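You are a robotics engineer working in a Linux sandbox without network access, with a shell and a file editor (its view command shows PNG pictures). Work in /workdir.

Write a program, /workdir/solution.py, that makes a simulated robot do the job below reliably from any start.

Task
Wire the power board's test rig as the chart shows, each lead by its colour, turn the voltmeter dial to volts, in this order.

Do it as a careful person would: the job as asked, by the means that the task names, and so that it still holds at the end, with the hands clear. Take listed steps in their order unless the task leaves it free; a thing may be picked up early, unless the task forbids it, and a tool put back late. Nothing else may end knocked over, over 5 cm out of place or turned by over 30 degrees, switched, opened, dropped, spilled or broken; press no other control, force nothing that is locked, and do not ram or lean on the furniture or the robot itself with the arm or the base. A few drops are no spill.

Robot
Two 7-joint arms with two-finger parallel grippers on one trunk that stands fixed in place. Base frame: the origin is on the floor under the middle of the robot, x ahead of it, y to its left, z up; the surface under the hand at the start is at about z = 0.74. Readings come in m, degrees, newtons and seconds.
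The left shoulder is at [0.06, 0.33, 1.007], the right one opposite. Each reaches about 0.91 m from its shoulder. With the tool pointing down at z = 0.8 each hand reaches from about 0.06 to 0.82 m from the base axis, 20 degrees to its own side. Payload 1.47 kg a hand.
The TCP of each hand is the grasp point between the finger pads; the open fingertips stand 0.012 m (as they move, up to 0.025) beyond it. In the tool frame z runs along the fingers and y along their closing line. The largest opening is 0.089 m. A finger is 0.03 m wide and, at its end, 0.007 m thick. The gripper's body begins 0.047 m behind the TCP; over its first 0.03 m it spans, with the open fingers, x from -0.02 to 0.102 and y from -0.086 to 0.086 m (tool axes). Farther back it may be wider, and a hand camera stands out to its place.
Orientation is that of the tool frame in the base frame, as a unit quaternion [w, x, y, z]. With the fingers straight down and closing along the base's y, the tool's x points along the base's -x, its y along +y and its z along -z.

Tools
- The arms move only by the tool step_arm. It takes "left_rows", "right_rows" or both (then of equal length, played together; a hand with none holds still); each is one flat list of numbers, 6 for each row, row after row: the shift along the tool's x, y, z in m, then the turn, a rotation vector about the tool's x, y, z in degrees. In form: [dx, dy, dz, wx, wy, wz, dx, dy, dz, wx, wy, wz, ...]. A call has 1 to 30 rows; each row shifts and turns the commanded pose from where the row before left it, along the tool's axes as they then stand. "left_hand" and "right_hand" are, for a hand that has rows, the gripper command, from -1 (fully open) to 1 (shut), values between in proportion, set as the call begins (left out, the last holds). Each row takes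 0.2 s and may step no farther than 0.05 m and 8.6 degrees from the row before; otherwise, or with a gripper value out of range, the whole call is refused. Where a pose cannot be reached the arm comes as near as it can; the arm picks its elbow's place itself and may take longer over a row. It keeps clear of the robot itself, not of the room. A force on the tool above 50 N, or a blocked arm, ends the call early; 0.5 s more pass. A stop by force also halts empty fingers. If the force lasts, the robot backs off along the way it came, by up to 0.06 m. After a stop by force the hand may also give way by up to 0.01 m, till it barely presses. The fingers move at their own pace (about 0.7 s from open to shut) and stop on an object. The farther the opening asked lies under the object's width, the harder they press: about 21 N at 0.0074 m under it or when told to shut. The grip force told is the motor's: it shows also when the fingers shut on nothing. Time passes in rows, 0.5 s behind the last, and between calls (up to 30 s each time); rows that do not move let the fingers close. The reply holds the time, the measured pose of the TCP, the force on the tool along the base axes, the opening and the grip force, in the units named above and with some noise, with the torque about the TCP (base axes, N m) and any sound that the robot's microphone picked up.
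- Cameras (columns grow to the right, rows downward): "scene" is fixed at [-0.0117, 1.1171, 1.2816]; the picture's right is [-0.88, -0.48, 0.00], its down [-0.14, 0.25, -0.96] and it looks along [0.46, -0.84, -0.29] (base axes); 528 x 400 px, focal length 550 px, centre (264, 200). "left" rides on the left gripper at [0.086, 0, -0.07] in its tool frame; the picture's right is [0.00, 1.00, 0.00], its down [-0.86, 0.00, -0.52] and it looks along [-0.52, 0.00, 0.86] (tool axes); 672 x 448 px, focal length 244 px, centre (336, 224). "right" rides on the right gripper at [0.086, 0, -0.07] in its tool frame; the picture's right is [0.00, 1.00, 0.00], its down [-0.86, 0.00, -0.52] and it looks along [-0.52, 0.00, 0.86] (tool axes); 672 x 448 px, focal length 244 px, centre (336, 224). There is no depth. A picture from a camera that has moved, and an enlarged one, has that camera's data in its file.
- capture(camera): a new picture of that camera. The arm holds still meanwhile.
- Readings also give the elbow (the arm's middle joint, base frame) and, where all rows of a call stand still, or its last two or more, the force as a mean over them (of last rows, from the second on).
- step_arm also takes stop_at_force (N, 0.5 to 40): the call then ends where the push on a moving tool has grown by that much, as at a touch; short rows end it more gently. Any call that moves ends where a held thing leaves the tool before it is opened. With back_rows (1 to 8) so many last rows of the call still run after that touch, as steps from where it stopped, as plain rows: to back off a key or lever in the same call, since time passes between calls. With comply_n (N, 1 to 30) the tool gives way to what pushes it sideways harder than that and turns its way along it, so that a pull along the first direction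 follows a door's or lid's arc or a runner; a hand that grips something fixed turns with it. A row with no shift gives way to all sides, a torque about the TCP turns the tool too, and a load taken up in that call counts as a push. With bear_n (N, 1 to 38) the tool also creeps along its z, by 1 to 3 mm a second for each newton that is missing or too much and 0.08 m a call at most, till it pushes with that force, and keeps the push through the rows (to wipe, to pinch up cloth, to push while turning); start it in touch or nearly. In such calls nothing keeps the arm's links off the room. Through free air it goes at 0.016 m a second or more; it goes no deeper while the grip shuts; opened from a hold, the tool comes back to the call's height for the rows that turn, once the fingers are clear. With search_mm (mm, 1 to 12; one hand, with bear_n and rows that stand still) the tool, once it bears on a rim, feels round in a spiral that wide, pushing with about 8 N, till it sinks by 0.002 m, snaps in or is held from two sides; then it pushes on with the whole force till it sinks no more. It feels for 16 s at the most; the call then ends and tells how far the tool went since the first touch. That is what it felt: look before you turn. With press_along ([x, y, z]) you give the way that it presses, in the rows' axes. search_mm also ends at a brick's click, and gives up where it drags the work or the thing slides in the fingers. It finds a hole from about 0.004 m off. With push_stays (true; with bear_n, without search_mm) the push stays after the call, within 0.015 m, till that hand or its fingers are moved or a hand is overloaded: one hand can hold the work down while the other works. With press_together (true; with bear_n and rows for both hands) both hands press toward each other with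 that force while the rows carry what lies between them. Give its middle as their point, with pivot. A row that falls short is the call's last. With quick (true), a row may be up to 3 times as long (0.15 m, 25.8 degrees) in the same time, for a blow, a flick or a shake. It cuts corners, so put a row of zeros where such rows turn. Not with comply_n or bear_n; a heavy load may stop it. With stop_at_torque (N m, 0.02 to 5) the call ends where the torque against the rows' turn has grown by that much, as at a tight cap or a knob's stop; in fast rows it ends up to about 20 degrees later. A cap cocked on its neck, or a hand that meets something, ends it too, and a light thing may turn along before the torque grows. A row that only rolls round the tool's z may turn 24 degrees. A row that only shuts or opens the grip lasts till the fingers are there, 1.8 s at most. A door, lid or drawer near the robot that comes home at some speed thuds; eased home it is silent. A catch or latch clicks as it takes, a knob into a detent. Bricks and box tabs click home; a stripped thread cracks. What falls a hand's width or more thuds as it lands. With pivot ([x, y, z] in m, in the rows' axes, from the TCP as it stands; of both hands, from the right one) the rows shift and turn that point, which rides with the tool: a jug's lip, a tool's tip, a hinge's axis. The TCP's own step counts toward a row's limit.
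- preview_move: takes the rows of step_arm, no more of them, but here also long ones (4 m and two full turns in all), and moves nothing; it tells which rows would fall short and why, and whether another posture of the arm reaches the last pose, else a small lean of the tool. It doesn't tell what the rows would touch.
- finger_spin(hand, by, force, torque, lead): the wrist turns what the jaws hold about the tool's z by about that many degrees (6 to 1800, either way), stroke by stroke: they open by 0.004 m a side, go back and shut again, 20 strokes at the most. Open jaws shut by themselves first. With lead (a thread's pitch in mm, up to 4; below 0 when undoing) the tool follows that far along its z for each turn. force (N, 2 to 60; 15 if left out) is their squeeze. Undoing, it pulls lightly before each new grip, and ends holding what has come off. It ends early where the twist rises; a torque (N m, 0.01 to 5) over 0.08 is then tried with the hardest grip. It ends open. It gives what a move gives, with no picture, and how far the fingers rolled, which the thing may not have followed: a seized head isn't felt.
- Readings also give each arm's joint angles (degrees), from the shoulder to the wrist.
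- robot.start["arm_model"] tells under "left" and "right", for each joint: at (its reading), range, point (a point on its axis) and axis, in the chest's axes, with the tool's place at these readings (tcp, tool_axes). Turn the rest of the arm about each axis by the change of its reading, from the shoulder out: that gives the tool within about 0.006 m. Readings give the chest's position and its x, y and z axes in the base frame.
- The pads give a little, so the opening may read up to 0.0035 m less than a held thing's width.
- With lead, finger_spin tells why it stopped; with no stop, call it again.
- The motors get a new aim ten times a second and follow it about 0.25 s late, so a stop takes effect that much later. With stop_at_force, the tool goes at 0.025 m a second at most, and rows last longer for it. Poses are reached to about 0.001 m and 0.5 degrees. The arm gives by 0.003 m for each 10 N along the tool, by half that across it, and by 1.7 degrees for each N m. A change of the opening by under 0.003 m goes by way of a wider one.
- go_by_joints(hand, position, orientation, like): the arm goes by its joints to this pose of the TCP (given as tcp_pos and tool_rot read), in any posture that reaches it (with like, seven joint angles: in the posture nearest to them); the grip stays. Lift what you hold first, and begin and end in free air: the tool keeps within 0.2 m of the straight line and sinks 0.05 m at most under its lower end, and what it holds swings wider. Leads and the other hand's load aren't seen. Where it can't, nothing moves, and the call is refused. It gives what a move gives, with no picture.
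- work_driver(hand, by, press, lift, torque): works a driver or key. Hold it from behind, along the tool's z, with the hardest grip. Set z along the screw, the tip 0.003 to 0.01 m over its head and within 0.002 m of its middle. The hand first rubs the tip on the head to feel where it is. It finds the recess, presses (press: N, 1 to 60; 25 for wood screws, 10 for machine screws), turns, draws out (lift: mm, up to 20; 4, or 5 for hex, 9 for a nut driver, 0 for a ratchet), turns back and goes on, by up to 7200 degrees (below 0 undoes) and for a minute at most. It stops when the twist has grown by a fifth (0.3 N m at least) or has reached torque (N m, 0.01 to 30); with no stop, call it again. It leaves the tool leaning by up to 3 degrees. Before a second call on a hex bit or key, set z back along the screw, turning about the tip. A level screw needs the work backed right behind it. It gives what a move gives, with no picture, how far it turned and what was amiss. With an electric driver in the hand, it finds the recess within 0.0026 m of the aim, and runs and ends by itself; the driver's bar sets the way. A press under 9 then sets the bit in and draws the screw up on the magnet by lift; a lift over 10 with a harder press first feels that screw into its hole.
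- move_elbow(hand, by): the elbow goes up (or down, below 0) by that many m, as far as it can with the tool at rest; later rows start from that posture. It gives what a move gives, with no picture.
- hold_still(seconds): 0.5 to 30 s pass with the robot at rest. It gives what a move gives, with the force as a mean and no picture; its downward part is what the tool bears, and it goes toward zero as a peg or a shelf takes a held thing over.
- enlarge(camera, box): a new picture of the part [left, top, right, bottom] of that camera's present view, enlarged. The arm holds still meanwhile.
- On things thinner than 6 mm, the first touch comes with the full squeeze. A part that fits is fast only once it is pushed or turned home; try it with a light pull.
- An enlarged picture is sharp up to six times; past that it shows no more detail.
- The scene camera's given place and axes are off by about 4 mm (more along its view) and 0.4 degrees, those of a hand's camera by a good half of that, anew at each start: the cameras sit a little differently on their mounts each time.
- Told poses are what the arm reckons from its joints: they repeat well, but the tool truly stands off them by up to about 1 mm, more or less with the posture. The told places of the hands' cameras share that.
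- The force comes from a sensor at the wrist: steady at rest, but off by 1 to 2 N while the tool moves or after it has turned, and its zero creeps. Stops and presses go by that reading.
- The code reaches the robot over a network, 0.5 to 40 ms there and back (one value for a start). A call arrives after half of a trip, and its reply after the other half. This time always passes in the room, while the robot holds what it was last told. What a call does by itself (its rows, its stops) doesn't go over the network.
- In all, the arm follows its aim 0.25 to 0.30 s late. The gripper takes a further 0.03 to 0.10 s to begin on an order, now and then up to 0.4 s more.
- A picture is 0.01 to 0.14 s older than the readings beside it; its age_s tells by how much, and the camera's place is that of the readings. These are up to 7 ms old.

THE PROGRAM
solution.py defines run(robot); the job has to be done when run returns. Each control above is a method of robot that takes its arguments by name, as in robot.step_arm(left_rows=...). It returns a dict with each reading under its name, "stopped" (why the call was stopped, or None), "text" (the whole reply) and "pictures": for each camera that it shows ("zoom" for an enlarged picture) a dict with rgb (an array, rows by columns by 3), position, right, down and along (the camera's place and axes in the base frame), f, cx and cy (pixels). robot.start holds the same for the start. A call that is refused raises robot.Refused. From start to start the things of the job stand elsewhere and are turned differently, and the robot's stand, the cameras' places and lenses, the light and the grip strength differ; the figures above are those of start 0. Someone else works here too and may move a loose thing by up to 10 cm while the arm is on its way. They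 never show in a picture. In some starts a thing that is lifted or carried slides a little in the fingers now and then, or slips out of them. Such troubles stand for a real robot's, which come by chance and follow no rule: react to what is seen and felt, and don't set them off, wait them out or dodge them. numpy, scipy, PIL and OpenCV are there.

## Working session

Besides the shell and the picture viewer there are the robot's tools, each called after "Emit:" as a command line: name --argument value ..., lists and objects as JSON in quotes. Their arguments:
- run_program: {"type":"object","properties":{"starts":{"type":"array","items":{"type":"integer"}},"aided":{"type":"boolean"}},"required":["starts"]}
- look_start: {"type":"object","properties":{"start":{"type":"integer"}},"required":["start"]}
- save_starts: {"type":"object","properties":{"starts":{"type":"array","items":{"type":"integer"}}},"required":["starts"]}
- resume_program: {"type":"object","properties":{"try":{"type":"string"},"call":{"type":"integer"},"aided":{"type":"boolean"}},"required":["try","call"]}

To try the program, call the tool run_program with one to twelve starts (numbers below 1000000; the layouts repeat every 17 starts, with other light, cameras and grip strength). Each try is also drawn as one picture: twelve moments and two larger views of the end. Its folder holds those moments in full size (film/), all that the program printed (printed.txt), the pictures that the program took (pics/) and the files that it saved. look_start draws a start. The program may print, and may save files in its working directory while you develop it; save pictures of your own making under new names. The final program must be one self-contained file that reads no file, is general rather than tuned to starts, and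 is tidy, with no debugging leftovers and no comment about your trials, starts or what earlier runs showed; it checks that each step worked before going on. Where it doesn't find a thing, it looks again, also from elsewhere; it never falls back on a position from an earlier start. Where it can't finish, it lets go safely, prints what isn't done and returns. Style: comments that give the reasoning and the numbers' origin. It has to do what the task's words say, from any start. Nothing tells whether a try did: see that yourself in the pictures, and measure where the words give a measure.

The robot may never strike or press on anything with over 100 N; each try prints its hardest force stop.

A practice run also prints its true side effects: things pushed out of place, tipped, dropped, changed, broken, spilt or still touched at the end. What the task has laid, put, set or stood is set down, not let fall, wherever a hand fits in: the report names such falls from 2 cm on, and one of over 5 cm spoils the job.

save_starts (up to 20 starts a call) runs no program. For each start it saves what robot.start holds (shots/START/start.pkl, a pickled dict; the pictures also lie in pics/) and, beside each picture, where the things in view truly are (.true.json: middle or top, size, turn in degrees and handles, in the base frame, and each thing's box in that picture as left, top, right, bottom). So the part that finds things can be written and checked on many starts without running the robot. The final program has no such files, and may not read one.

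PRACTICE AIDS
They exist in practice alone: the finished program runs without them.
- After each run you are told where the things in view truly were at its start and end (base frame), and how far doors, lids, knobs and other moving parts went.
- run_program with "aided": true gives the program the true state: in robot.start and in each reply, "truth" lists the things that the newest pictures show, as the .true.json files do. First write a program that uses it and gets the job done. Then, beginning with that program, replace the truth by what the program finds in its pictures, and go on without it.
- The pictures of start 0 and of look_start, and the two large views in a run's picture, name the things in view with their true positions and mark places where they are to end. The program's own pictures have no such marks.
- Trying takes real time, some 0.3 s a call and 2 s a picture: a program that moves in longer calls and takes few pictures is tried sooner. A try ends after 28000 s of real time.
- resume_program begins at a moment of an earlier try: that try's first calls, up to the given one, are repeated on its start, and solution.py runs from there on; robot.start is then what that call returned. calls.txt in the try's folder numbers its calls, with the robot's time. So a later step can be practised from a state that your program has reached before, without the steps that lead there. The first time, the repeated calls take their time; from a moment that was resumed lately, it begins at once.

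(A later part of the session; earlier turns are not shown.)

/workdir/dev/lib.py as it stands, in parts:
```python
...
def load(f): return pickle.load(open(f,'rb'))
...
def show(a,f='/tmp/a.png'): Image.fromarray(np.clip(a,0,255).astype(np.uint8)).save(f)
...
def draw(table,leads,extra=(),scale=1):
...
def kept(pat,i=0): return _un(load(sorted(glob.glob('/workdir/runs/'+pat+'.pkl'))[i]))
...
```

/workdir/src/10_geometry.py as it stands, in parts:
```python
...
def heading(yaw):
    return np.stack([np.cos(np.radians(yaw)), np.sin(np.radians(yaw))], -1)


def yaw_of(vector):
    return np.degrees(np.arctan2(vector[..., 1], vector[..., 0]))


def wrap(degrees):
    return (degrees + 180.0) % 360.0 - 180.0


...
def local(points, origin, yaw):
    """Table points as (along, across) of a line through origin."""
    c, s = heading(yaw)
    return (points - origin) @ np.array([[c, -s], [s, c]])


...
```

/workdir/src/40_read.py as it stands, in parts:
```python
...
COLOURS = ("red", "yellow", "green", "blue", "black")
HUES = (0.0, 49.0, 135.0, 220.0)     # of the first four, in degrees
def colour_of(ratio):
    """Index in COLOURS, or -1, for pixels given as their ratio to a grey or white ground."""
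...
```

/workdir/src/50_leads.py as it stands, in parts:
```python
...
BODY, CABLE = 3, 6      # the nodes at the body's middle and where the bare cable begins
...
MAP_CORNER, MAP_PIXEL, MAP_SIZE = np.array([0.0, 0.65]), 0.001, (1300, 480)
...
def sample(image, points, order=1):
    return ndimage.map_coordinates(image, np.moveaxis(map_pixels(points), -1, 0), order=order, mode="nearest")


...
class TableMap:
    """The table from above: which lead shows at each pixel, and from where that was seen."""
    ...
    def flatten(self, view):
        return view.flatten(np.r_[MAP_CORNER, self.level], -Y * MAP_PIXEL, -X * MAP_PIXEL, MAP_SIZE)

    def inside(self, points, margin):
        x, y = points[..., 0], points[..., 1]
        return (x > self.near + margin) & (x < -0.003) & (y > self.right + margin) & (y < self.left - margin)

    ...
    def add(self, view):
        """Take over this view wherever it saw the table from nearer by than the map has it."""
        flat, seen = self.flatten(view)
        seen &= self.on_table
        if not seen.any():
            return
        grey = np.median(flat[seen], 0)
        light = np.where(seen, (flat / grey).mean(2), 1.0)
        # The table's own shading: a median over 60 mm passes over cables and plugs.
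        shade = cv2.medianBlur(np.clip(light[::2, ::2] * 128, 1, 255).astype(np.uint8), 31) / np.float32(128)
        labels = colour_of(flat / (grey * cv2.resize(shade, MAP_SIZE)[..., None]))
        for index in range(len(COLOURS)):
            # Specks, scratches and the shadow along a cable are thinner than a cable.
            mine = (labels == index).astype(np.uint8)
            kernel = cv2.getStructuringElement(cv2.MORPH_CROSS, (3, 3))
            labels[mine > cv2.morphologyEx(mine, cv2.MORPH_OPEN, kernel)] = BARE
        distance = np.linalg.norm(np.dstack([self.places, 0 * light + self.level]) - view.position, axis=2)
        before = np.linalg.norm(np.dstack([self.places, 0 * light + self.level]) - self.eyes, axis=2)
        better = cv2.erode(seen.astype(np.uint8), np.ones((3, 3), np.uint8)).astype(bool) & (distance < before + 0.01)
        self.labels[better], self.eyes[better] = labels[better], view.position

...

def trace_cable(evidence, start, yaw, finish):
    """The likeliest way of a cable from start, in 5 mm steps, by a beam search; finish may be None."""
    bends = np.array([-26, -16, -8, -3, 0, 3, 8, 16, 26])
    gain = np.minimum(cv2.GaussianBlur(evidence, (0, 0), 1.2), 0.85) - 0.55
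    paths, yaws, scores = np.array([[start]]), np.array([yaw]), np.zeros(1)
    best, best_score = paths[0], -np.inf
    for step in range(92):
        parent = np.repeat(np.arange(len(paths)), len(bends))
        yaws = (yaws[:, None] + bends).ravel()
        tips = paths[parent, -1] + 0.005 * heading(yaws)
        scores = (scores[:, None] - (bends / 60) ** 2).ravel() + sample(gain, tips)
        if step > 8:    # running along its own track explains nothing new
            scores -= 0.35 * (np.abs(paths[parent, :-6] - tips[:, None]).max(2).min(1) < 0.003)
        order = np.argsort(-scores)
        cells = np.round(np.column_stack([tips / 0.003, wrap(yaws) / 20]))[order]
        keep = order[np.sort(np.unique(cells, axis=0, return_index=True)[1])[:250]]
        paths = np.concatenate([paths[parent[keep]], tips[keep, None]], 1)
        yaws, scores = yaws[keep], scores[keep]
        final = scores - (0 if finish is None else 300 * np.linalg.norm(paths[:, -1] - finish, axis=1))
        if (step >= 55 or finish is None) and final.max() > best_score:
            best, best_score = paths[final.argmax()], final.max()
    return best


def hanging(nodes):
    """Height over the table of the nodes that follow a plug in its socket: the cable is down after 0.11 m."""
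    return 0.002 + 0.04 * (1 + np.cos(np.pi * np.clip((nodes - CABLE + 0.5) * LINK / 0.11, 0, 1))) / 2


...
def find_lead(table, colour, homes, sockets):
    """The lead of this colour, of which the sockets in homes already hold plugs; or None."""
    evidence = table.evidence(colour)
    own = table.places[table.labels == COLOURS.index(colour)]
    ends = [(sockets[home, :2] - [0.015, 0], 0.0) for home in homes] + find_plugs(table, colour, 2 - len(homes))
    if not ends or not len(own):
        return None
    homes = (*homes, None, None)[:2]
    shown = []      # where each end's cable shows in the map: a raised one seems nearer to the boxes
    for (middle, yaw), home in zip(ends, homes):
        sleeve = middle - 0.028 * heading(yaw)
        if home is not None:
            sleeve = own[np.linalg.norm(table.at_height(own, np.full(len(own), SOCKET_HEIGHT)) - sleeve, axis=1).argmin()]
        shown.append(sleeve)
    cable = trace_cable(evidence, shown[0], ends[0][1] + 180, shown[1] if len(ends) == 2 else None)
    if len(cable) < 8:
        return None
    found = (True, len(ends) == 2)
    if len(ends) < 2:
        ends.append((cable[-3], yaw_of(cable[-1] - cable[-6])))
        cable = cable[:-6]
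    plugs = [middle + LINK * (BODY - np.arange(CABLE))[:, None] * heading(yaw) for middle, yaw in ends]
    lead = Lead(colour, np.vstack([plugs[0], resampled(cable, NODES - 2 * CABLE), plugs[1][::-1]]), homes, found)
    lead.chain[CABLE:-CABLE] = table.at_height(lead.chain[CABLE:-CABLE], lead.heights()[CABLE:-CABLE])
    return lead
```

```bash
cd /workdir && cat src/20_calibrate.py src/30_rig.py && sed -n 1,40p src/40_read.py && cat src/45_dial.py && ls runs/009_start1 runs/006_start1 | head -60; nproc; free -g
```

```text
# ---------------------------------------------------------------- camera mounts

# Straight edges of the wide open +y finger that the hand's camera sees against the background, in
# the tool frame, as measured on the gripper: its end, the pad's end, the pad's far side, its back.
FINGER_EDGES = np.array([
    [[0.01387, 0.05190, 0.01174], [0.01387, 0.04790, 0.01174]],
    [[0.00900, 0.04458, 0.01042], [-0.01100, 0.04458, 0.01042]],
    [[-0.01404, 0.04442, 0.00600], [-0.01404, 0.04442, -0.02200]],
    [[0.01387, 0.05305, -0.00400], [0.01387, 0.05305, 0.00900]]])
MOUNT_SPREAD = np.array([0.004] * 3 + [np.radians(0.2)] * 3)    # how far a camera may sit off


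class Mount:
    """How a hand's camera sits off its told place, from views of its own fingers (tool frame).

    The fingers are black, so the brightest of several pictures shows them on a clean ground."""

    def __init__(self, views):
        grey = np.max([v.rgb.max(2) for v in views], 0).astype(float)
        self.told = View(grey, np.mean([v.position for v in views], 0), views[0].axes, views[0].lens)
        edges = np.concatenate([FINGER_EDGES, FINGER_EDGES[:, ::-1] * [1, -1, 1]])
        self.points = np.linspace(edges[:, 0], edges[:, 1], 10, axis=1).reshape(-1, 3)
        along = unit(self.told.project(edges[:, 1]) - self.told.project(edges[:, 0]))
        self.outward = out = np.repeat(along[:, ::-1] * [-1, 1], 10, axis=0)

        def brightness(pixels):
            return ndimage.map_coordinates(grey, [pixels[..., 1], pixels[..., 0]], order=1, mode="nearest")

        # A first shift: the one that puts dark inside the outline and bright outside it.
        shifts = np.array(list(itertools.product(np.arange(-0.014, 0.0141, 0.001), repeat=3)))
        pixels = self.told.project(self.points - (shifts @ self.told.axes)[:, None])
        contrast = np.log((brightness(pixels + 2 * out) + 20) / (brightness(pixels - 2 * out) + 20))
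        self.error = np.r_[shifts[contrast.mean(1).argmax()], 0, 0, 0]
        for reach in (4.0, 2.5):
            pixels, steps = self.camera().project(self.points), np.linspace(-reach, reach, 33)
            rise = np.diff(brightness(pixels[:, None] + steps[:, None] * out[:, None]), axis=1)
            rise = np.maximum(rise, 0) ** 3 + 1e-9
            self.found = pixels + out * (rise @ (steps[1:] + steps[:-1]) / 2 / rise.sum(1))[:, None]
            fit = optimize.least_squares(self.misfit, self.error, x_scale=MOUNT_SPREAD, loss="soft_l1")
            self.error = fit.x
        self.sure = np.median(np.abs(fit.fun)) < 0.6

    def camera(self):
        return self.told.remounted(self.error)

    def misfit(self, error):
        off = ((self.told.remounted(error).project(self.points) - self.found) * self.outward).sum(1)
        # Blur and gamma move all edges outward alike, and the ten points of an edge share its error.
        return np.r_[(off - np.median(off)) / 0.7, error / MOUNT_SPREAD]


# ---------------------------------------------------------------- the rig
# The rig frame has the row of sockets along its y, centred, and x = 0 in their faces; z is the base's.

SOCKET_RADIUS = 0.009   # the black disc round each hole
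SOCKET_HEIGHT = 0.042   # of the holes over the table, as the boxes are built


def discs_on_plane(view, x, y_range, z_range, pixel):
    """Black discs of a socket's size on an upright plane, as rows of (x, y, z, score)."""
    origin = np.array([x, y_range[1], z_range[1]])
    size = int((y_range[1] - y_range[0]) / pixel), int((z_range[1] - z_range[0]) / pixel)
    flat, seen = view.flatten(origin, -Y * pixel, -Z * pixel, size)
    half = int(0.012 / pixel)
    radius = np.hypot(*np.mgrid[-half:half + 1, -half:half + 1])
    disc = np.clip(radius - SOCKET_RADIUS / pixel + 0.5, 0, 1).astype(np.float32)
    grey = flat.max(2)
    score = cv2.matchTemplate(grey, disc, cv2.TM_CCOEFF_NORMED)
    inside, outside = (cv2.matchTemplate(grey, k / k.sum(), cv2.TM_CCORR) for k in (1 - disc, disc))
    whole = cv2.erode(seen.astype(np.uint8), np.ones(disc.shape, np.uint8))[half:-half, half:-half] > 0
    score[~whole | (inside > 0.75 * outside)] = 0
    return np.array([[x, origin[1] - (u + half) * pixel, origin[2] - (v + half) * pixel, s]
                     for u, v, s in peaks(score, 0.6, 2 * half + 1)]).reshape(-1, 4)


def find_socket_row(views):
    """Rough places of the sockets from two views, by trying planes over the arms' whole reach."""
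    matches = []
    for x in np.arange(0.40, 0.90, 0.005):
        a, b = (discs_on_plane(v, x, (-0.7, 0.7), (0.68, 0.92), 0.0015) for v in views)
        gap = np.abs(a[:, None] - b[None, :])
        matches += [(a[i] + b[j]) / 2 for i, j in np.argwhere((gap[..., 1] < 0.004) & (gap[..., 2] < 0.008))]
    matches, best = np.array(matches).reshape(-1, 4), np.zeros((0, 4))
    for yaw, anchor in itertools.product(sorted(range(-20, 21), key=abs), matches):
        in_row = matches[(np.abs((matches - anchor)[:, :2] @ heading(yaw)) < 0.006)
                         & (np.abs(matches[:, 2] - anchor[2]) < 0.005)]
        in_row = in_row[np.argsort(in_row[:, 1])]
        in_row = in_row[np.r_[True, np.diff(in_row[:, 1]) > 0.02]]
        if len(in_row) > len(best):
            best = in_row
    return best[:, :3]


def row_frame(sockets):
    """Origin and axes of the frame that a row of sockets spans."""
    slope, x = np.polyfit(sockets[:, 1], sockets[:, 0], 1)
    y = (sockets[:, 1].min() + sockets[:, 1].max()) / 2
    return np.array([x + slope * y, y, 0.0]), turn(Z, -np.degrees(np.arctan(slope)))


def measure_sockets(shots, mounts, height):
    """The sockets from left to right, adjusted together with both mounts to all (hand, told view)."""
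    sightings = []
    for number, (hand, told) in enumerate(shots):
        view = told.remounted(mounts[hand].error)
        sightings += [[number, *view.project(disc[:3]), *disc[:3]]
                      for disc in discs_on_plane(view, 0.0, (-0.6, 0.6), (height - 0.02, height + 0.02), 0.0005)
                      if disc[3] > 0.75 and unit(disc[:3] - view.position)[0] > 0.5]
    sightings = np.array(sorted(sightings, key=lambda s: -s[4])).reshape(-1, 6)
    groups = np.split(sightings, np.nonzero(np.diff(sightings[:, 4]) < -0.015)[0] + 1)
    groups = [g for g in groups if len(g) >= 3]
    if len(groups) < 4:
        return np.zeros((0, 3))
    sightings = np.vstack(groups)
    which = np.repeat(np.arange(len(groups)), [len(g) for g in groups])

    def misfit(p):
        errors, sockets = dict(zip(HANDS, p[:12].reshape(2, 6))), p[12:].reshape(-1, 3)
        parts = [mounts[hand].misfit(errors[hand]) for hand in HANDS]
        for number, (hand, told) in enumerate(shots):
            mine = sightings[:, 0] == number
            points = sockets[which[mine]]
            metres = np.linalg.norm(points - told.position, axis=1)[:, None] / told.lens[0, 0]
            off = told.remounted(errors[hand]).project(points) - sightings[mine, 1:3]
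            parts.append((off * metres / 0.001).ravel())     # the arm's own 1 mm is the noise here
        return np.concatenate(parts)

    start = np.r_[mounts["left"].error, mounts["right"].error, np.ravel([g[:, 3:].mean(0) for g in groups])]
    fit = optimize.least_squares(misfit, start, x_scale=0.001, loss="soft_l1", max_nfev=15).x
    mounts["left"].error, mounts["right"].error = fit[:6], fit[6:12]
    return fit[12:].reshape(-1, 3)


# ---------------------------------------------------------------- colours and print

COLOURS = ("red", "yellow", "green", "blue", "black")
HUES = (0.0, 49.0, 135.0, 220.0)     # of the first four, in degrees


def colour_of(ratio):
    """Index in COLOURS, or -1, for pixels given as their ratio to a grey or white ground."""
    hue, saturation, value = np.moveaxis(cv2.cvtColor(ratio.astype(np.float32), cv2.COLOR_RGB2HSV), -1, 0)
    off = np.abs(wrap(hue[..., None] - HUES))
    index = off.argmin(-1)
    # Yellow has to be stronger than the others, since the table's stains are a pale brown.
    coloured = (off.min(-1) < 30) & (saturation > np.array([0.35, 0.55, 0.33, 0.33])[index]) & (value > 0.25)
    return np.where(coloured, index, np.where((value < 0.48) & (saturation < 0.45), 4, -1))


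def ink_of(flat, stroke):
    """How much darker than its surroundings each pixel is, from 0 to 1, for strokes up to that wide."""
    grey = flat.max(2)
    return 1 - (grey + 1) / (cv2.morphologyEx(grey, cv2.MORPH_CLOSE, np.ones((stroke, stroke), np.uint8)) + 1)


@dataclass
class Word:
    box: np.ndarray      # left, top, right, bottom
    ink: np.ndarray

    @property
    def middle(self):
        return (self.box[:2] + self.box[2:] - 1) / 2

    def likeness(self, other):
        """Correlation of two words brought to one size, less their difference in shape."""
        a, b = (cv2.GaussianBlur(cv2.resize(w.ink, (96, 24), interpolation=cv2.INTER_AREA), (0, 0), 1.5)
                for w in (self, other))
        shape = self.ink.shape[0] * other.ink.shape[1] / (self.ink.shape[1] * other.ink.shape[0])
        return np.corrcoef(a.ravel(), b.ravel())[0, 1] - abs(np.log(shape))



# ---------------------------------------------------------------- the dial

DIAL_RADIUS = 0.018
DIAL_HEIGHT = 0.018      # of the grip bar's top over the meter's
POINTER_OFFSET = 0.0095  # from the dial's axis to the middle of the white stripe on the bar


def from_above(view, middle, half, pixel):
    """A level square of the view with the rig's x upward, and the function that gives a pixel's place."""
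    origin, size = middle + [half, half, 0], int(2 * half / pixel)
    flat, seen = view.flatten(origin, -Y * pixel, -X * pixel, (size, size))
    return flat, seen, lambda pixels: origin - pixel * np.asarray(pixels) @ np.array([Y, X])


def find_pointer(view, middle):
    """Middle and yaw of the white stripe on a black knob, as seen on the level of middle; or None."""
    pixel = 0.0004
    flat, seen, place = from_above(view, middle, 0.09, pixel)
    half = int(1.3 * DIAL_RADIUS / pixel)
    disc = (np.hypot(*np.mgrid[-half:half + 1, -half:half + 1]) > 0.92 * DIAL_RADIUS / pixel).astype(np.float32)
    plain = cv2.morphologyEx(flat.max(2), cv2.MORPH_OPEN, np.ones((15, 15), np.uint8))    # takes the stripe off
    _, score, _, (left, top) = cv2.minMaxLoc(cv2.matchTemplate(plain, disc, cv2.TM_CCOEFF_NORMED))
    white = (flat.min(2) * seen)[top:top + 2 * half + 1, left:left + 2 * half + 1]
    white = cv2.morphologyEx(white, cv2.MORPH_TOPHAT, np.ones((15, 15), np.uint8))
    _, labels = cv2.connectedComponents((white > 0.55 * white.max()).astype(np.uint8))
    if score < 0.6 or labels.max() == 0:
        return None
    stripe = place(np.argwhere(labels == np.bincount(labels.ravel())[1:].argmax() + 1)[:, ::-1] + [left, top])
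    spreads, directions = np.linalg.eigh(np.cov(stripe[:, :2].T))
    axis = view.onto_level(place([left + half, top + half]), middle[2] - 0.7 * DIAL_HEIGHT)    # the knob's skirt is lower
    outward = (stripe.mean(0) - axis)[:2] @ directions[:, 1]
    if not 0.012 < np.sqrt(12 * spreads[1]) < 0.020:     # the stripe is 16 mm long
        return None
    return stripe.mean(0), yaw_of(directions[:, 1] * np.sign(outward))


def measure_dial(views, guess):
    """The top of the dial's axis, the pointer's yaw and that of the VOLTS mark; or None."""
    pointers = [find_pointer(view, guess) for view in views]
    if None in pointers or abs(wrap(pointers[0][1] - pointers[1][1])) > 5:
        return None
    levels = guess[2] + np.arange(-0.03, 0.03, 0.0002)
    a, b = (view.onto_level(point[None], levels) for view, (point, _) in zip(views, pointers))
    meet = np.linalg.norm(a - b, axis=1).argmin()
    pointer = yaw_of(sum(heading(yaw) for _, yaw in pointers))
    centre = (a[meet] + b[meet]) / 2 - POINTER_OFFSET * np.r_[heading(pointer), 0]
    for view in views if np.linalg.norm(a[meet] - b[meet]) < 0.003 else ():
        flat, seen, place = from_above(view, centre - DIAL_HEIGHT * Z, 0.09, 0.0004)
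        ink, volts = ink_of(flat, 11) * seen, Word.typeset("VOLTS")
        word = max(words_in(ink, 0.008 / 0.0004, 0.013 / 0.0004), key=volts.likeness, default=None)
        if word is None or volts.likeness(word) < 0.35:
            continue
        # The word's own tick lies 0.022 to 0.028 m from the axis, beside the word's nearer end.
        ends = (place([[word.box[0], word.middle[1]], [word.box[2], word.middle[1]]]) - centre)[:, :2]
        yaws = yaw_of(min(ends, key=np.linalg.norm)) + np.arange(-15, 15.1, 0.5)
        ticks = (0.09 - np.linspace(0.024, 0.028, 9)[:, None, None] * heading(yaws)) / 0.0004
        dark = ndimage.map_coordinates(ink, np.moveaxis(ticks, -1, 0), order=1).min(0)
        if dark.max() > 0.3:
            return centre, pointer, np.average(yaws, weights=dark ** 4)
    return None
runs/006_start1:
calls.txt
d0.pkl
d1.pkl
film
film.png
h01.pkl
h02.pkl
h03.pkl
h04.pkl
h05.pkl
h08.pkl
h09.pkl
h10.pkl
h11.pkl
h12.pkl
h13.pkl
h14.pkl
h15.pkl
h16.pkl
h17.pkl
i01.pkl
i02.pkl
i03.pkl
i04.pkl
i05.pkl
i08.pkl
i09.pkl
i10.pkl
i11.pkl
i12.pkl
i13.pkl
i14.pkl
i15.pkl
i16.pkl
i17.pkl
l01.pkl
l02.pkl
l03.pkl
l04.pkl
l05.pkl
l08.pkl
l09.pkl
l10.pkl
l11.pkl
l12.pkl
l13.pkl
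l14.pkl
l15.pkl
l16.pkl
l17.pkl
pics
printed.txt
s01.pkl
s02.pkl
s03.pkl
s04.pkl
s05.pkl
s06.pkl
s07.pkl
2
               total        used        free      shared  buff/cache   available
Mem:               3           0           3           0           0           3
Swap:              0           0           0
```

```bash
cd /workdir && cat > dev/t17.py <<'EOF'
exec(open('dev/lib.py').read())
ims=[]
SS=[1,3,4,7,8,9,10,11,14,15,16]
for s in SS:
    K=kept(f'009_start{s}/k*_survey'); R=kept(f'009_start{s}/k*_rig')
    t=time.time(); T=TableMap(K['views'],K['table']); t1=time.time()
    leads=[find_lead(T,c,(),R['sockets']) for c in COLOURS]
    tr=json.load(open(f'/workdir/shots/{s}/pics/000_scene.true.json'))['things']+json.load(open(f'/workdir/shots/{s}/pics/000_right.true.json'))['things']+json.load(open(f'/workdir/shots/{s}/pics/000_left.true.json'))['things']
    err=[]
    for l in leads:
        if l is None: continue
        for ch in (l.chain,l.chain[::-1]):
            yaw=yaw_of(ch[0]-ch[4]); c=ch[BODY]+0.004*heading(yaw)
            qs=[q for q in tr if q['name']==l.colour+' test plug']
            if not qs: continue
            P=lambda q:((np.array(q['centre'])-R['origin'])@R['axes'])[:2]
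            q=min(qs,key=lambda q:np.linalg.norm(P(q)-c))
            e=[*local(P(q),c,yaw)*1000,wrap(q['yaw']-90-yaw)]
            if np.hypot(*e[:2])<30: err.append(e)
    print(s,np.round([T.near,T.right,T.left],3),round(t1-t,1),round(time.time()-t1,1),len(err),'mean',np.round(np.mean(err,0),1),'max',np.round(np.abs(err).max(0),1),[l and round(np.linalg.norm(np.diff(l.chain,axis=0),axis=1).sum(),2) for l in leads])
    ims.append(cv2.resize(draw(T,leads)[:380,150:1150],None,fx=.7,fy=.7,interpolation=cv2.INTER_AREA))
ims.append(ims[0]*0)
show(np.vstack([np.hstack(ims[i:i+2]) for i in range(0,12,2)]))
EOF
python dev/t17.py
```

```text
1 [-0.354 -0.607  0.475] 0.7 5.2 10 mean [-1.5  0.  -0.1] max [2.8 0.6 1. ] [np.float64(0.52), np.float64(0.64), np.float64(0.53), np.float64(0.53), np.float64(0.53)]
3 [-0.353 -0.598  0.475] 0.9 5.7 10 mean [-3.   0.2  0.2] max [6.5 2.4 1. ] [np.float64(0.52), np.float64(0.53), np.float64(0.53), np.float64(0.53), np.float64(0.53)]
4 [-0.345 -0.601  0.475] 1.2 5.7 10 mean [-2.   0.2 -0.1] max [6.6 2.9 1. ] [np.float64(0.53), np.float64(0.53), np.float64(0.53), np.float64(0.53), np.float64(0.53)]
7 [-0.354 -0.592  0.474] 0.9 4.6 10 mean [-2.5  0.3 -0.1] max [3.8 0.7 1. ] [np.float64(0.64), np.float64(0.53), np.float64(0.53), np.float64(0.53), np.float64(0.53)]
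8 [-0.345 -0.605  0.475] 0.8 4.4 10 mean [-2.2 -0.4  0.2] max [3.3 1.3 1. ] [np.float64(0.63), np.float64(0.65), np.float64(0.53), np.float64(0.53), np.float64(0.54)]
9 [-0.353 -0.598  0.476] 0.7 4.1 10 mean [-2.7  0.4  0.1] max [3.1 1.3 1. ] [np.float64(0.52), np.float64(0.53), np.float64(0.53), np.float64(0.53), np.float64(0.53)]
10 [-0.349 -0.603  0.477] 0.7 4.0 8 mean [-2.2 -0.  -0.1] max [3.5 0.7 1. ] [np.float64(0.52), np.float64(0.63), np.float64(0.53), np.float64(0.53), None]
11 [-0.344 -0.596  0.476] 0.7 3.8 8 mean [-3.1  0.7  0.6] max [4.3 1.4 2. ] [np.float64(0.65), np.float64(0.53), np.float64(0.53), np.float64(0.53), None]
14 [-0.348 -0.603  0.476] 0.8 4.0 8 mean [-2.6 -0.4  0.1] max [3.3 1.2 1. ] [np.float64(0.52), np.float64(0.52), np.float64(0.53), np.float64(0.53), None]
15 [-0.345 -0.615  0.476] 0.8 4.8 8 mean [-1.8 -0.4 -0. ] max [2.2 0.8 1. ] [np.float64(0.52), np.float64(0.66), np.float64(0.63), np.float64(0.53), None]
16 [-0.344 -0.601  0.476] 0.9 3.9 8 mean [-1.7 -0.5  0.1] max [3.  1.3 1. ] [np.float64(0.52), np.float64(0.53), np.float64(0.53), np.float64(0.53), None]
```

View /tmp/a.png

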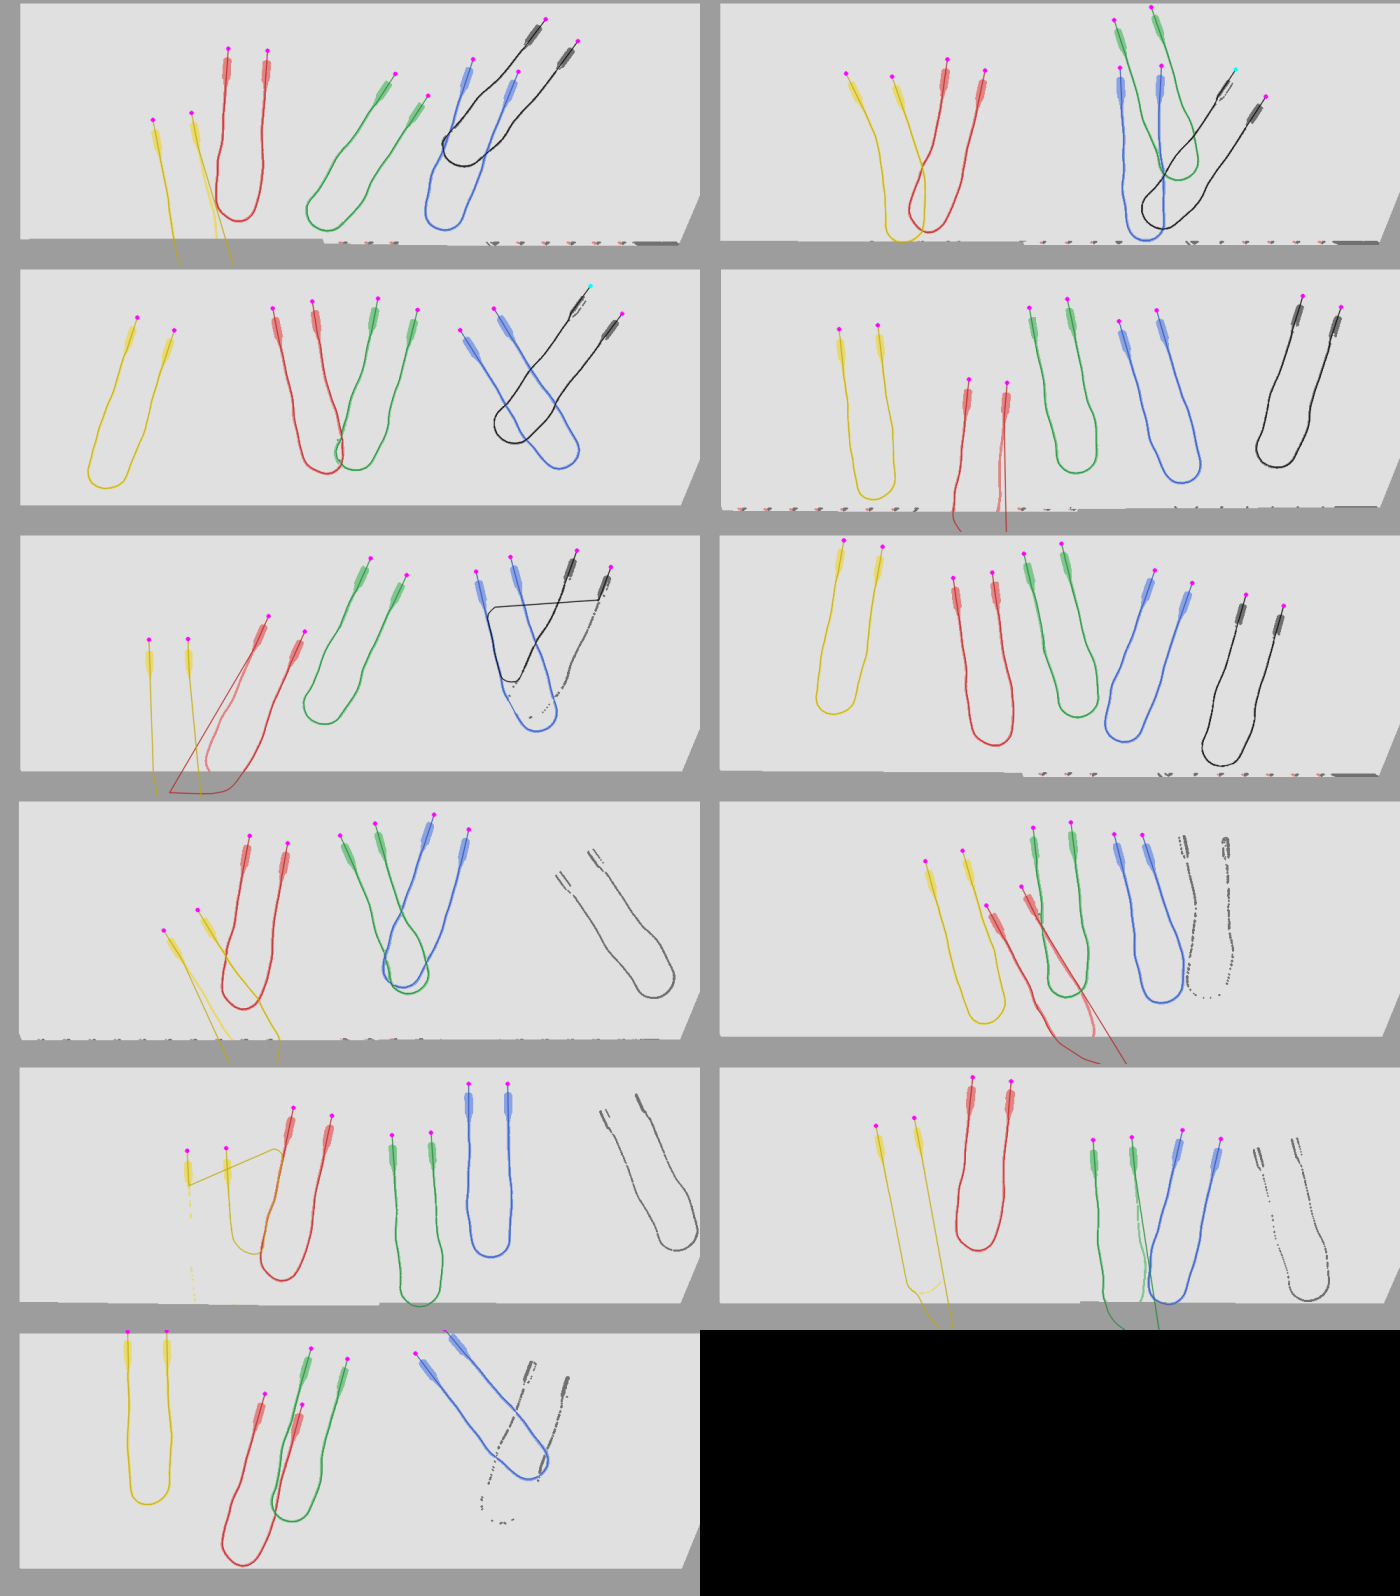

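```bash
cd /workdir && cat > dev/t18.py <<'EOF'
exec(open('dev/lib.py').read())
ims=[]
for s in [11,14,16]:
    K=kept(f'009_start{s}/k*_survey')
    ims.append(np.hstack([v.rgb for v in K['views']]))
    print(ims[-1].shape)
show(np.vstack(ims))
EOF
python dev/t18.py; python - <<'EOF'
import json
for t in json.load(open('/workdir/shots/14/pics/000_scene.true.json'))['things']: print(t['name'],t['centre'],t.get('size'))
EOF
```

```text
(448, 1344, 3)
(448, 1344, 3)
(448, 1344, 3)
red test lead [0.424, 0.117, 0.743] None
red test plug [0.554, 0.119, 0.746] [0.012, 0.012, 0.052]
red test plug [0.543, 0.064, 0.746] [0.012, 0.012, 0.052]
yellow test lead [0.367, 0.229, 0.742] None
yellow test plug [0.493, 0.263, 0.746] [0.012, 0.012, 0.052]
yellow test plug [0.496, 0.207, 0.746] [0.012, 0.012, 0.052]
blue test lead [0.461, -0.167, 0.743] None
blue test plug [0.588, -0.137, 0.746] [0.012, 0.012, 0.052]
blue test plug [0.589, -0.193, 0.746] [0.012, 0.012, 0.052]
green test lead [0.39, -0.065, 0.743] None
green test plug [0.516, -0.029, 0.746] [0.012, 0.012, 0.052]
green test plug [0.519, -0.085, 0.746] [0.012, 0.012, 0.052]
black test lead [0.465, -0.411, 0.743] None
black test plug [0.569, -0.332, 0.746] [0.012, 0.012, 0.052]
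black test plug [0.592, -0.383, 0.746] [0.012, 0.012, 0.052]
voltmeter dial [0.685, -0.285, 0.848] None
```

View /tmp/a.png

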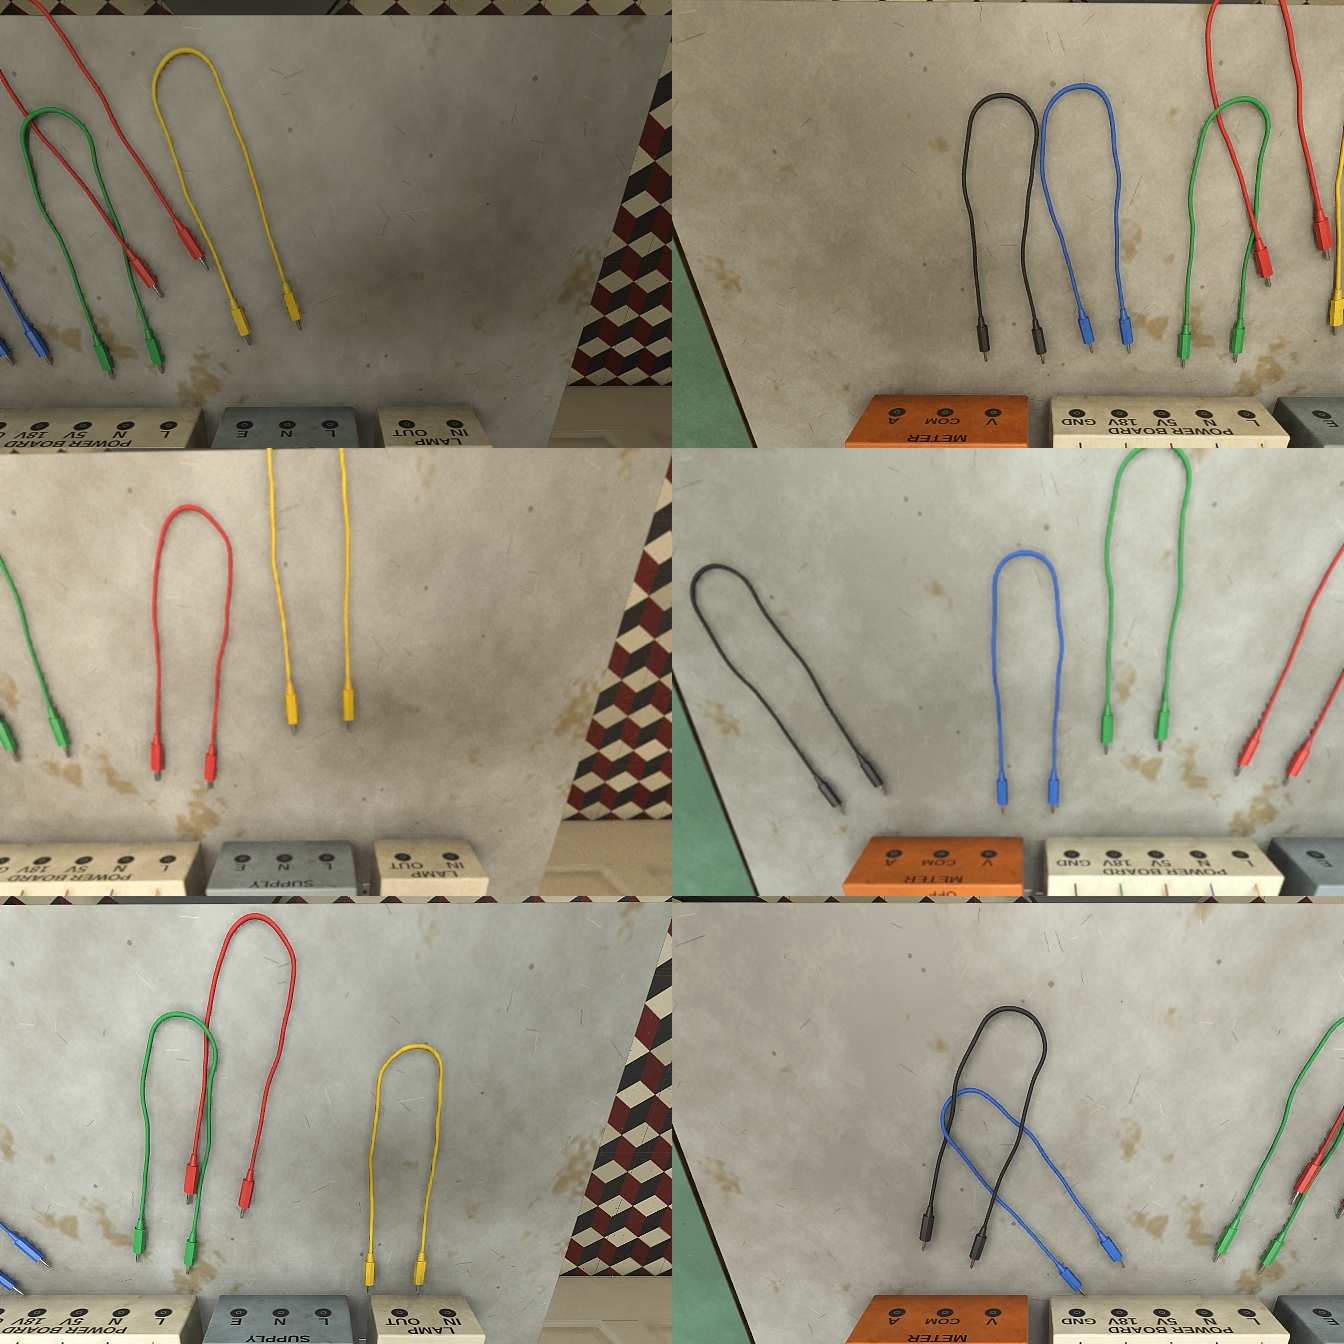

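```bash
cd /workdir && cat > dev/t19.py <<'EOF'
exec(open('dev/lib.py').read())
SS=[1,3,4,7,8,9,10,11,14,15,16]
np.set_printoptions(linewidth=200,suppress=True)
for s in SS:
    K=kept(f'009_start{s}/k*_survey')
    T=TableMap(K['views'],K['table'])
    for vi,v in enumerate(K['views']):
        flat,seen=T.flatten(v); seen&=T.inside(T.places,0.012)
        grey=np.median(flat[seen],0)
        light=np.where(seen,(flat/grey).mean(2),1.0)
        shade=cv2.medianBlur(np.clip(light[::2,::2]*128,1,255).astype(np.uint8),31)/np.float32(128)
        r=(flat/(grey*cv2.resize(shade,MAP_SIZE)[...,None])).astype(np.float32)
        h,sa,va=np.moveaxis(cv2.cvtColor(r,cv2.COLOR_RGB2HSV),-1,0)
        out=[]
        for i,H in enumerate(HUES):
            m=seen&(abs(wrap(h-H))<25)&(sa>(0.42 if i==1 else 0.3))&(va>(0.95 if i==1 else .25))
            m=cv2.erode(m.astype(np.uint8),np.ones((3,3),np.uint8))>0
            out.append('%4d h%3.0f s%.2f v%.2f'%(m.sum(),H+np.median(wrap(h[m]-H)),np.median(sa[m]),np.median(va[m])) if m.sum()>50 else ' '*21)
        m=seen&(va<0.65)&(sa<0.3); m=cv2.erode(m.astype(np.uint8),np.ones((3,3),np.uint8))>0
        out.append('%4d %s'%(m.sum(),np.round(np.percentile(va[m],[10,50,90]),2)) if m.sum()>50 else '')
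        st=seen&(abs(wrap(h-40))<25)&(va<0.97)&(sa>0.15)&~(cv2.dilate(((va>1.0)&(sa>.42)).astype(np.uint8),np.ones((9,9),np.uint8))>0)
        print(s,vi,grey.round(),'|'.join(out),'stain',np.round(np.percentile(sa[st],[50,99]),2),np.round(np.median(h[st])))
EOF
python dev/t19.py
```

```text
1 0 [157. 161. 154.] 1427 h  1 s0.65 v1.20| 740 h 48 s0.73 v1.44|1206 h138 s0.57 v0.97|                     | stain [0.21 0.28] 39.0
1 1 [177. 169. 152.]   97 h  2 s0.64 v0.95|                     | 915 h138 s0.51 v0.98|1391 h222 s0.65 v1.27| 861 [0.35 0.41 0.46] stain [0.22 0.71] 39.0
3 0 [167. 162. 141.] 1252 h  1 s0.64 v1.17|1021 h 48 s0.71 v1.44| 553 h137 s0.52 v0.96| 462 h222 s0.64 v1.34|  63 [0.45 0.5  0.56] stain [0.21 0.28] 40.0
3 1 [153. 147. 128.]  402 h  0 s0.57 v1.20|                     | 970 h136 s0.55 v1.03|1434 h223 s0.63 v1.20| 883 [0.34 0.38 0.49] stain [0.22 0.69] 40.0
4 0 [158. 152. 139.] 1369 h  0 s0.62 v1.13|1214 h 47 s0.68 v1.47|1354 h138 s0.56 v0.94|                     |  90 [0.4  0.47 0.54] stain [0.21 0.27] 38.0
4 1 [150. 144. 134.] 1522 h  0 s0.63 v1.13|                     |1079 h138 s0.54 v0.97|1324 h222 s0.64 v1.27|1022 [0.32 0.38 0.49] stain [0.22 0.66] 39.0
7 0 [149. 151. 138.] 1078 h  0 s0.63 v1.16|1154 h 47 s0.69 v1.46|1327 h138 s0.53 v0.92| 441 h223 s0.61 v1.24|  71 [0.43 0.49 0.56] stain [0.21 0.28] 40.0
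7 1 [170. 170. 154.]  506 h  0 s0.61 v1.21|                     |1170 h137 s0.54 v0.94|1314 h222 s0.64 v1.20|1228 [0.27 0.37 0.44] stain [0.21 0.67] 40.0
8 0 [165. 160. 151.]  992 h  0 s0.61 v1.12| 871 h 48 s0.69 v1.38| 855 h138 s0.56 v0.92|                     | stain [0.19 0.27] 38.0
8 1 [210. 212. 199.]  386 h -1 s0.56 v1.16|                     |1124 h139 s0.50 v0.97|1303 h221 s0.63 v1.24|1116 [0.27 0.41 0.49] stain [0.2  0.69] 39.0
9 0 [135. 135. 128.] 1356 h  0 s0.62 v1.11|1290 h 47 s0.67 v1.45|1297 h138 s0.53 v0.92| 101 h222 s0.69 v0.91| stain [0.2  0.27] 39.0
9 1 [161. 159. 147.]  801 h  0 s0.62 v1.11|                     |1088 h138 s0.55 v0.95|1320 h222 s0.63 v1.16|1047 [0.33 0.39 0.45] stain [0.21 0.59] 40.0
10 0 [177. 162. 133.] 1357 h  1 s0.64 v1.16| 741 h 48 s0.74 v1.42|1131 h137 s0.51 v0.98| 835 h222 s0.67 v1.19|  53 [0.42 0.51 0.58] stain [0.22 0.28] 39.0
10 1 [152. 142. 119.]  539 h  1 s0.61 v1.14|                     |1092 h137 s0.56 v0.99|1413 h223 s0.64 v1.19| 718 [0.28 0.36 0.4 ] stain [0.22 0.83] 40.0
11 0 [106. 101.  85.] 1126 h  0 s0.62 v1.21| 865 h 50 s0.69 v1.43|1440 h137 s0.57 v0.96| 644 h223 s0.67 v1.22|  78 [0.35 0.46 0.54] stain [0.22 0.31] 40.0
11 1 [146. 136. 112.] 1239 h  1 s0.64 v1.22| 416 h 50 s0.67 v1.57|1339 h138 s0.55 v0.96|1438 h222 s0.67 v1.28| 727 [0.28 0.37 0.53] stain [0.23 1.  ] 39.0
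14 0 [172. 159. 137.] 1321 h  1 s0.62 v1.08|1021 h 48 s0.69 v1.38| 790 h136 s0.50 v0.91|                     |  66 [0.46 0.52 0.59] stain [0.21 0.29] 40.0
14 1 [167. 165. 149.] 1249 h  0 s0.58 v1.10|                     | 996 h137 s0.52 v0.93|1519 h223 s0.62 v1.17|1046 [0.29 0.35 0.49] stain [0.21 0.57] 41.0
15 0 [172. 162. 145.] 1386 h  1 s0.60 v1.09|1006 h 48 s0.68 v1.41| 624 h137 s0.51 v0.89|                     |  60 [0.47 0.53 0.56] stain [0.2  0.27] 40.0
15 1 [183. 172. 154.] 1363 h  1 s0.59 v1.14|                     | 976 h137 s0.52 v0.95|1313 h223 s0.62 v1.18|1073 [0.33 0.39 0.56] stain [0.21 0.55] 40.0
16 0 [163. 163. 150.] 1238 h  1 s0.64 v1.21|1233 h 48 s0.70 v1.49|1285 h138 s0.56 v0.98| 649 h222 s0.62 v1.29|  94 [0.47 0.53 0.6 ] stain [0.2  0.28] 39.0
16 1 [166. 162. 148.]  501 h  0 s0.60 v1.19|                     |1197 h138 s0.53 v0.99|1364 h221 s0.66 v1.34|1036 [0.29 0.43 0.55] stain [0.22 1.  ] 40.0
```

```bash
cd /workdir && python - <<'EOF'
import re
p='src/40_read.py'; s=open(p).read()
s=s.replace('''def colour_of(ratio):
    """Index in COLOURS, or -1, for pixels given as their ratio to a grey or white ground."""''','''def colour_of(ratio, dark=0.48):
    """Index in COLOURS, or -1, for pixels given as their ratio to a grey or white ground."""''')
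s=s.replace("np.array([0.35, 0.55, 0.33, 0.33])","np.array([0.35, 0.42, 0.3, 0.33])").replace("(value < 0.48)","(value < dark)")
open(p,'w').write(s)
p='src/50_leads.py'; s=open(p).read()
s=s.replace('''        labels = colour_of(flat / (grey * cv2.resize(shade, MAP_SIZE)[..., None]))
''','''        labels = colour_of(flat / (grey * cv2.resize(shade, MAP_SIZE)[..., None]), 0.64)   # black is 0.4 of the table
''')
a=s.index('def trace_cable'); b=s.index('def hanging')
s=s[:a]+'''def follow_cable(gain, start, yaw, steps):
    """A beam search along a cable in 5 mm steps; yields the paths, their last yaws and their scores."""
    bends = np.array([-26, -16, -8, -3, 0, 3, 8, 16, 26])
    paths, yaws, scores = np.array([[start]]), np.array([yaw]), np.zeros(1)
    for step in range(steps):
        parent = np.repeat(np.arange(len(paths)), len(bends))
        yaws = (yaws[:, None] + bends).ravel()
        tips = paths[parent, -1] + 0.005 * heading(yaws)
        scores = (scores[:, None] - (bends / 60) ** 2).ravel() + sample(gain, tips)
        order = np.argsort(-scores)
        cells = np.round(np.column_stack([tips / 0.004, wrap(yaws) / 25])).astype(int) @ [10 ** 6, 10 ** 3, 1]
        best = order[np.sort(np.unique(cells[order], return_index=True)[1])[:300]]
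        paths = np.concatenate([paths[parent[best]], tips[best, None]], 1)
        yaws, scores = yaws[best], scores[best]
        if step > 8:    # running along its own track explains nothing new
            scores -= 0.35 * (np.abs(paths[:, :-7] - paths[:, -1:]).max(2).min(1) < 0.003)
        yield paths, yaws, scores


def trace_cable(evidence, starts):
    """The likeliest way of a cable from the (place, yaw) of one or both of its ends."""
    gain = np.minimum(cv2.GaussianBlur(evidence, (0, 0), 1.2), 0.85) - 0.55
    if len(starts) == 1:
        paths, _, scores = max(follow_cable(gain, *starts[0], 92), key=lambda beam: beam[2].max())
        return paths[scores.argmax()]
    # From both ends to a meeting near the middle, which also bridges a loop that hangs over the edge.
    best, best_score = None, -np.inf
    halves = (list(follow_cable(gain, *start, 46))[35:] for start in starts)
    for (a, yaws_a, scores_a), (b, yaws_b, scores_b) in zip(*halves):
        gap = np.linalg.norm(a[:, None, -1] - b[None, :, -1], axis=2)
        scores = scores_a[:, None] + scores_b - 150 * gap - (wrap(yaws_a[:, None] - yaws_b - 180) / 90) ** 2
        i, j = np.unravel_index(scores.argmax(), scores.shape)
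        if scores[i, j] > best_score:
            best, best_score = np.vstack([a[i, :-1], b[j, -2::-1]]), scores[i, j]
    return best


'''+s[b:]
s=s.replace('''        shown.append(sleeve)
    cable = trace_cable(evidence, shown[0], ends[0][1] + 180, shown[1] if len(ends) == 2 else None)''','''        shown.append((sleeve, yaw + 180))
    cable = trace_cable(evidence, shown)''')
open(p,'w').write(s)
EOF
sed -i 's/\[l and round(np.linalg.norm(np.diff(l.chain,axis=0),axis=1).sum(),2) for l in leads\]/[l and float(round(np.linalg.norm(np.diff(l.chain,axis=0),axis=1).sum(),3)) for l in leads]/' dev/t17.py; python dev/t17.py
```

```text
1 [-0.354 -0.607  0.475] 0.9 2.3 10 mean [-1.6  0.  -0.1] max [2.8 0.6 1. ] [0.525, 0.474, 0.526, 0.529, 0.53]
3 [-0.353 -0.598  0.475] 0.8 1.9 10 mean [-2.6  0.5  0.1] max [3.8 1.3 1. ] [0.524, 0.528, 0.528, 0.528, 0.53]
4 [-0.345 -0.601  0.475] 0.7 1.8 10 mean [-1.7  0.5 -0.3] max [2.5 1.  1. ] [0.526, 0.528, 0.526, 0.527, 0.528]
7 [-0.354 -0.592  0.474] 0.7 2.0 10 mean [-2.8  0.2 -0.4] max [4.4 0.7 1. ] [0.475, 0.529, 0.528, 0.529, 0.53]
8 [-0.345 -0.605  0.475] 0.7 1.9 10 mean [-1.9 -0.4  0.2] max [3.3 1.6 1. ] [0.524, 0.475, 0.527, 0.529, 0.529]
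9 [-0.353 -0.598  0.476] 0.7 2.1 10 mean [-3.   0.4 -0. ] max [3.6 1.3 0. ] [0.525, 0.53, 0.53, 0.528, 0.529]
10 [-0.349 -0.603  0.477] 0.8 1.6 8 mean [-2.2  0.  -0.1] max [3.5 0.8 1. ] [0.524, 0.494, 0.53, 0.528, None]
11 [-0.344 -0.596  0.476] 0.8 2.0 10 mean [-3.3  0.7  0.4] max [4.3 1.2 2. ] [0.515, 0.529, 0.528, 0.529, 0.53]
14 [-0.348 -0.603  0.476] 0.7 1.6 10 mean [-2.7 -0.9  0.2] max [8.2 4.1 1.1] [0.523, 0.524, 0.534, 0.528, 0.538]
15 [-0.345 -0.615  0.476] 0.6 1.5 10 mean [-1.8 -0.5  0.1] max [2.2 1.3 1. ] [0.525, 0.529, 0.527, 0.533, 0.528]
16 [-0.344 -0.601  0.476] 0.6 1.5 10 mean [-2.1 -0.5  0.4] max [3.  1.5 1. ] [0.523, 0.53, 0.528, 0.528, 0.528]
```

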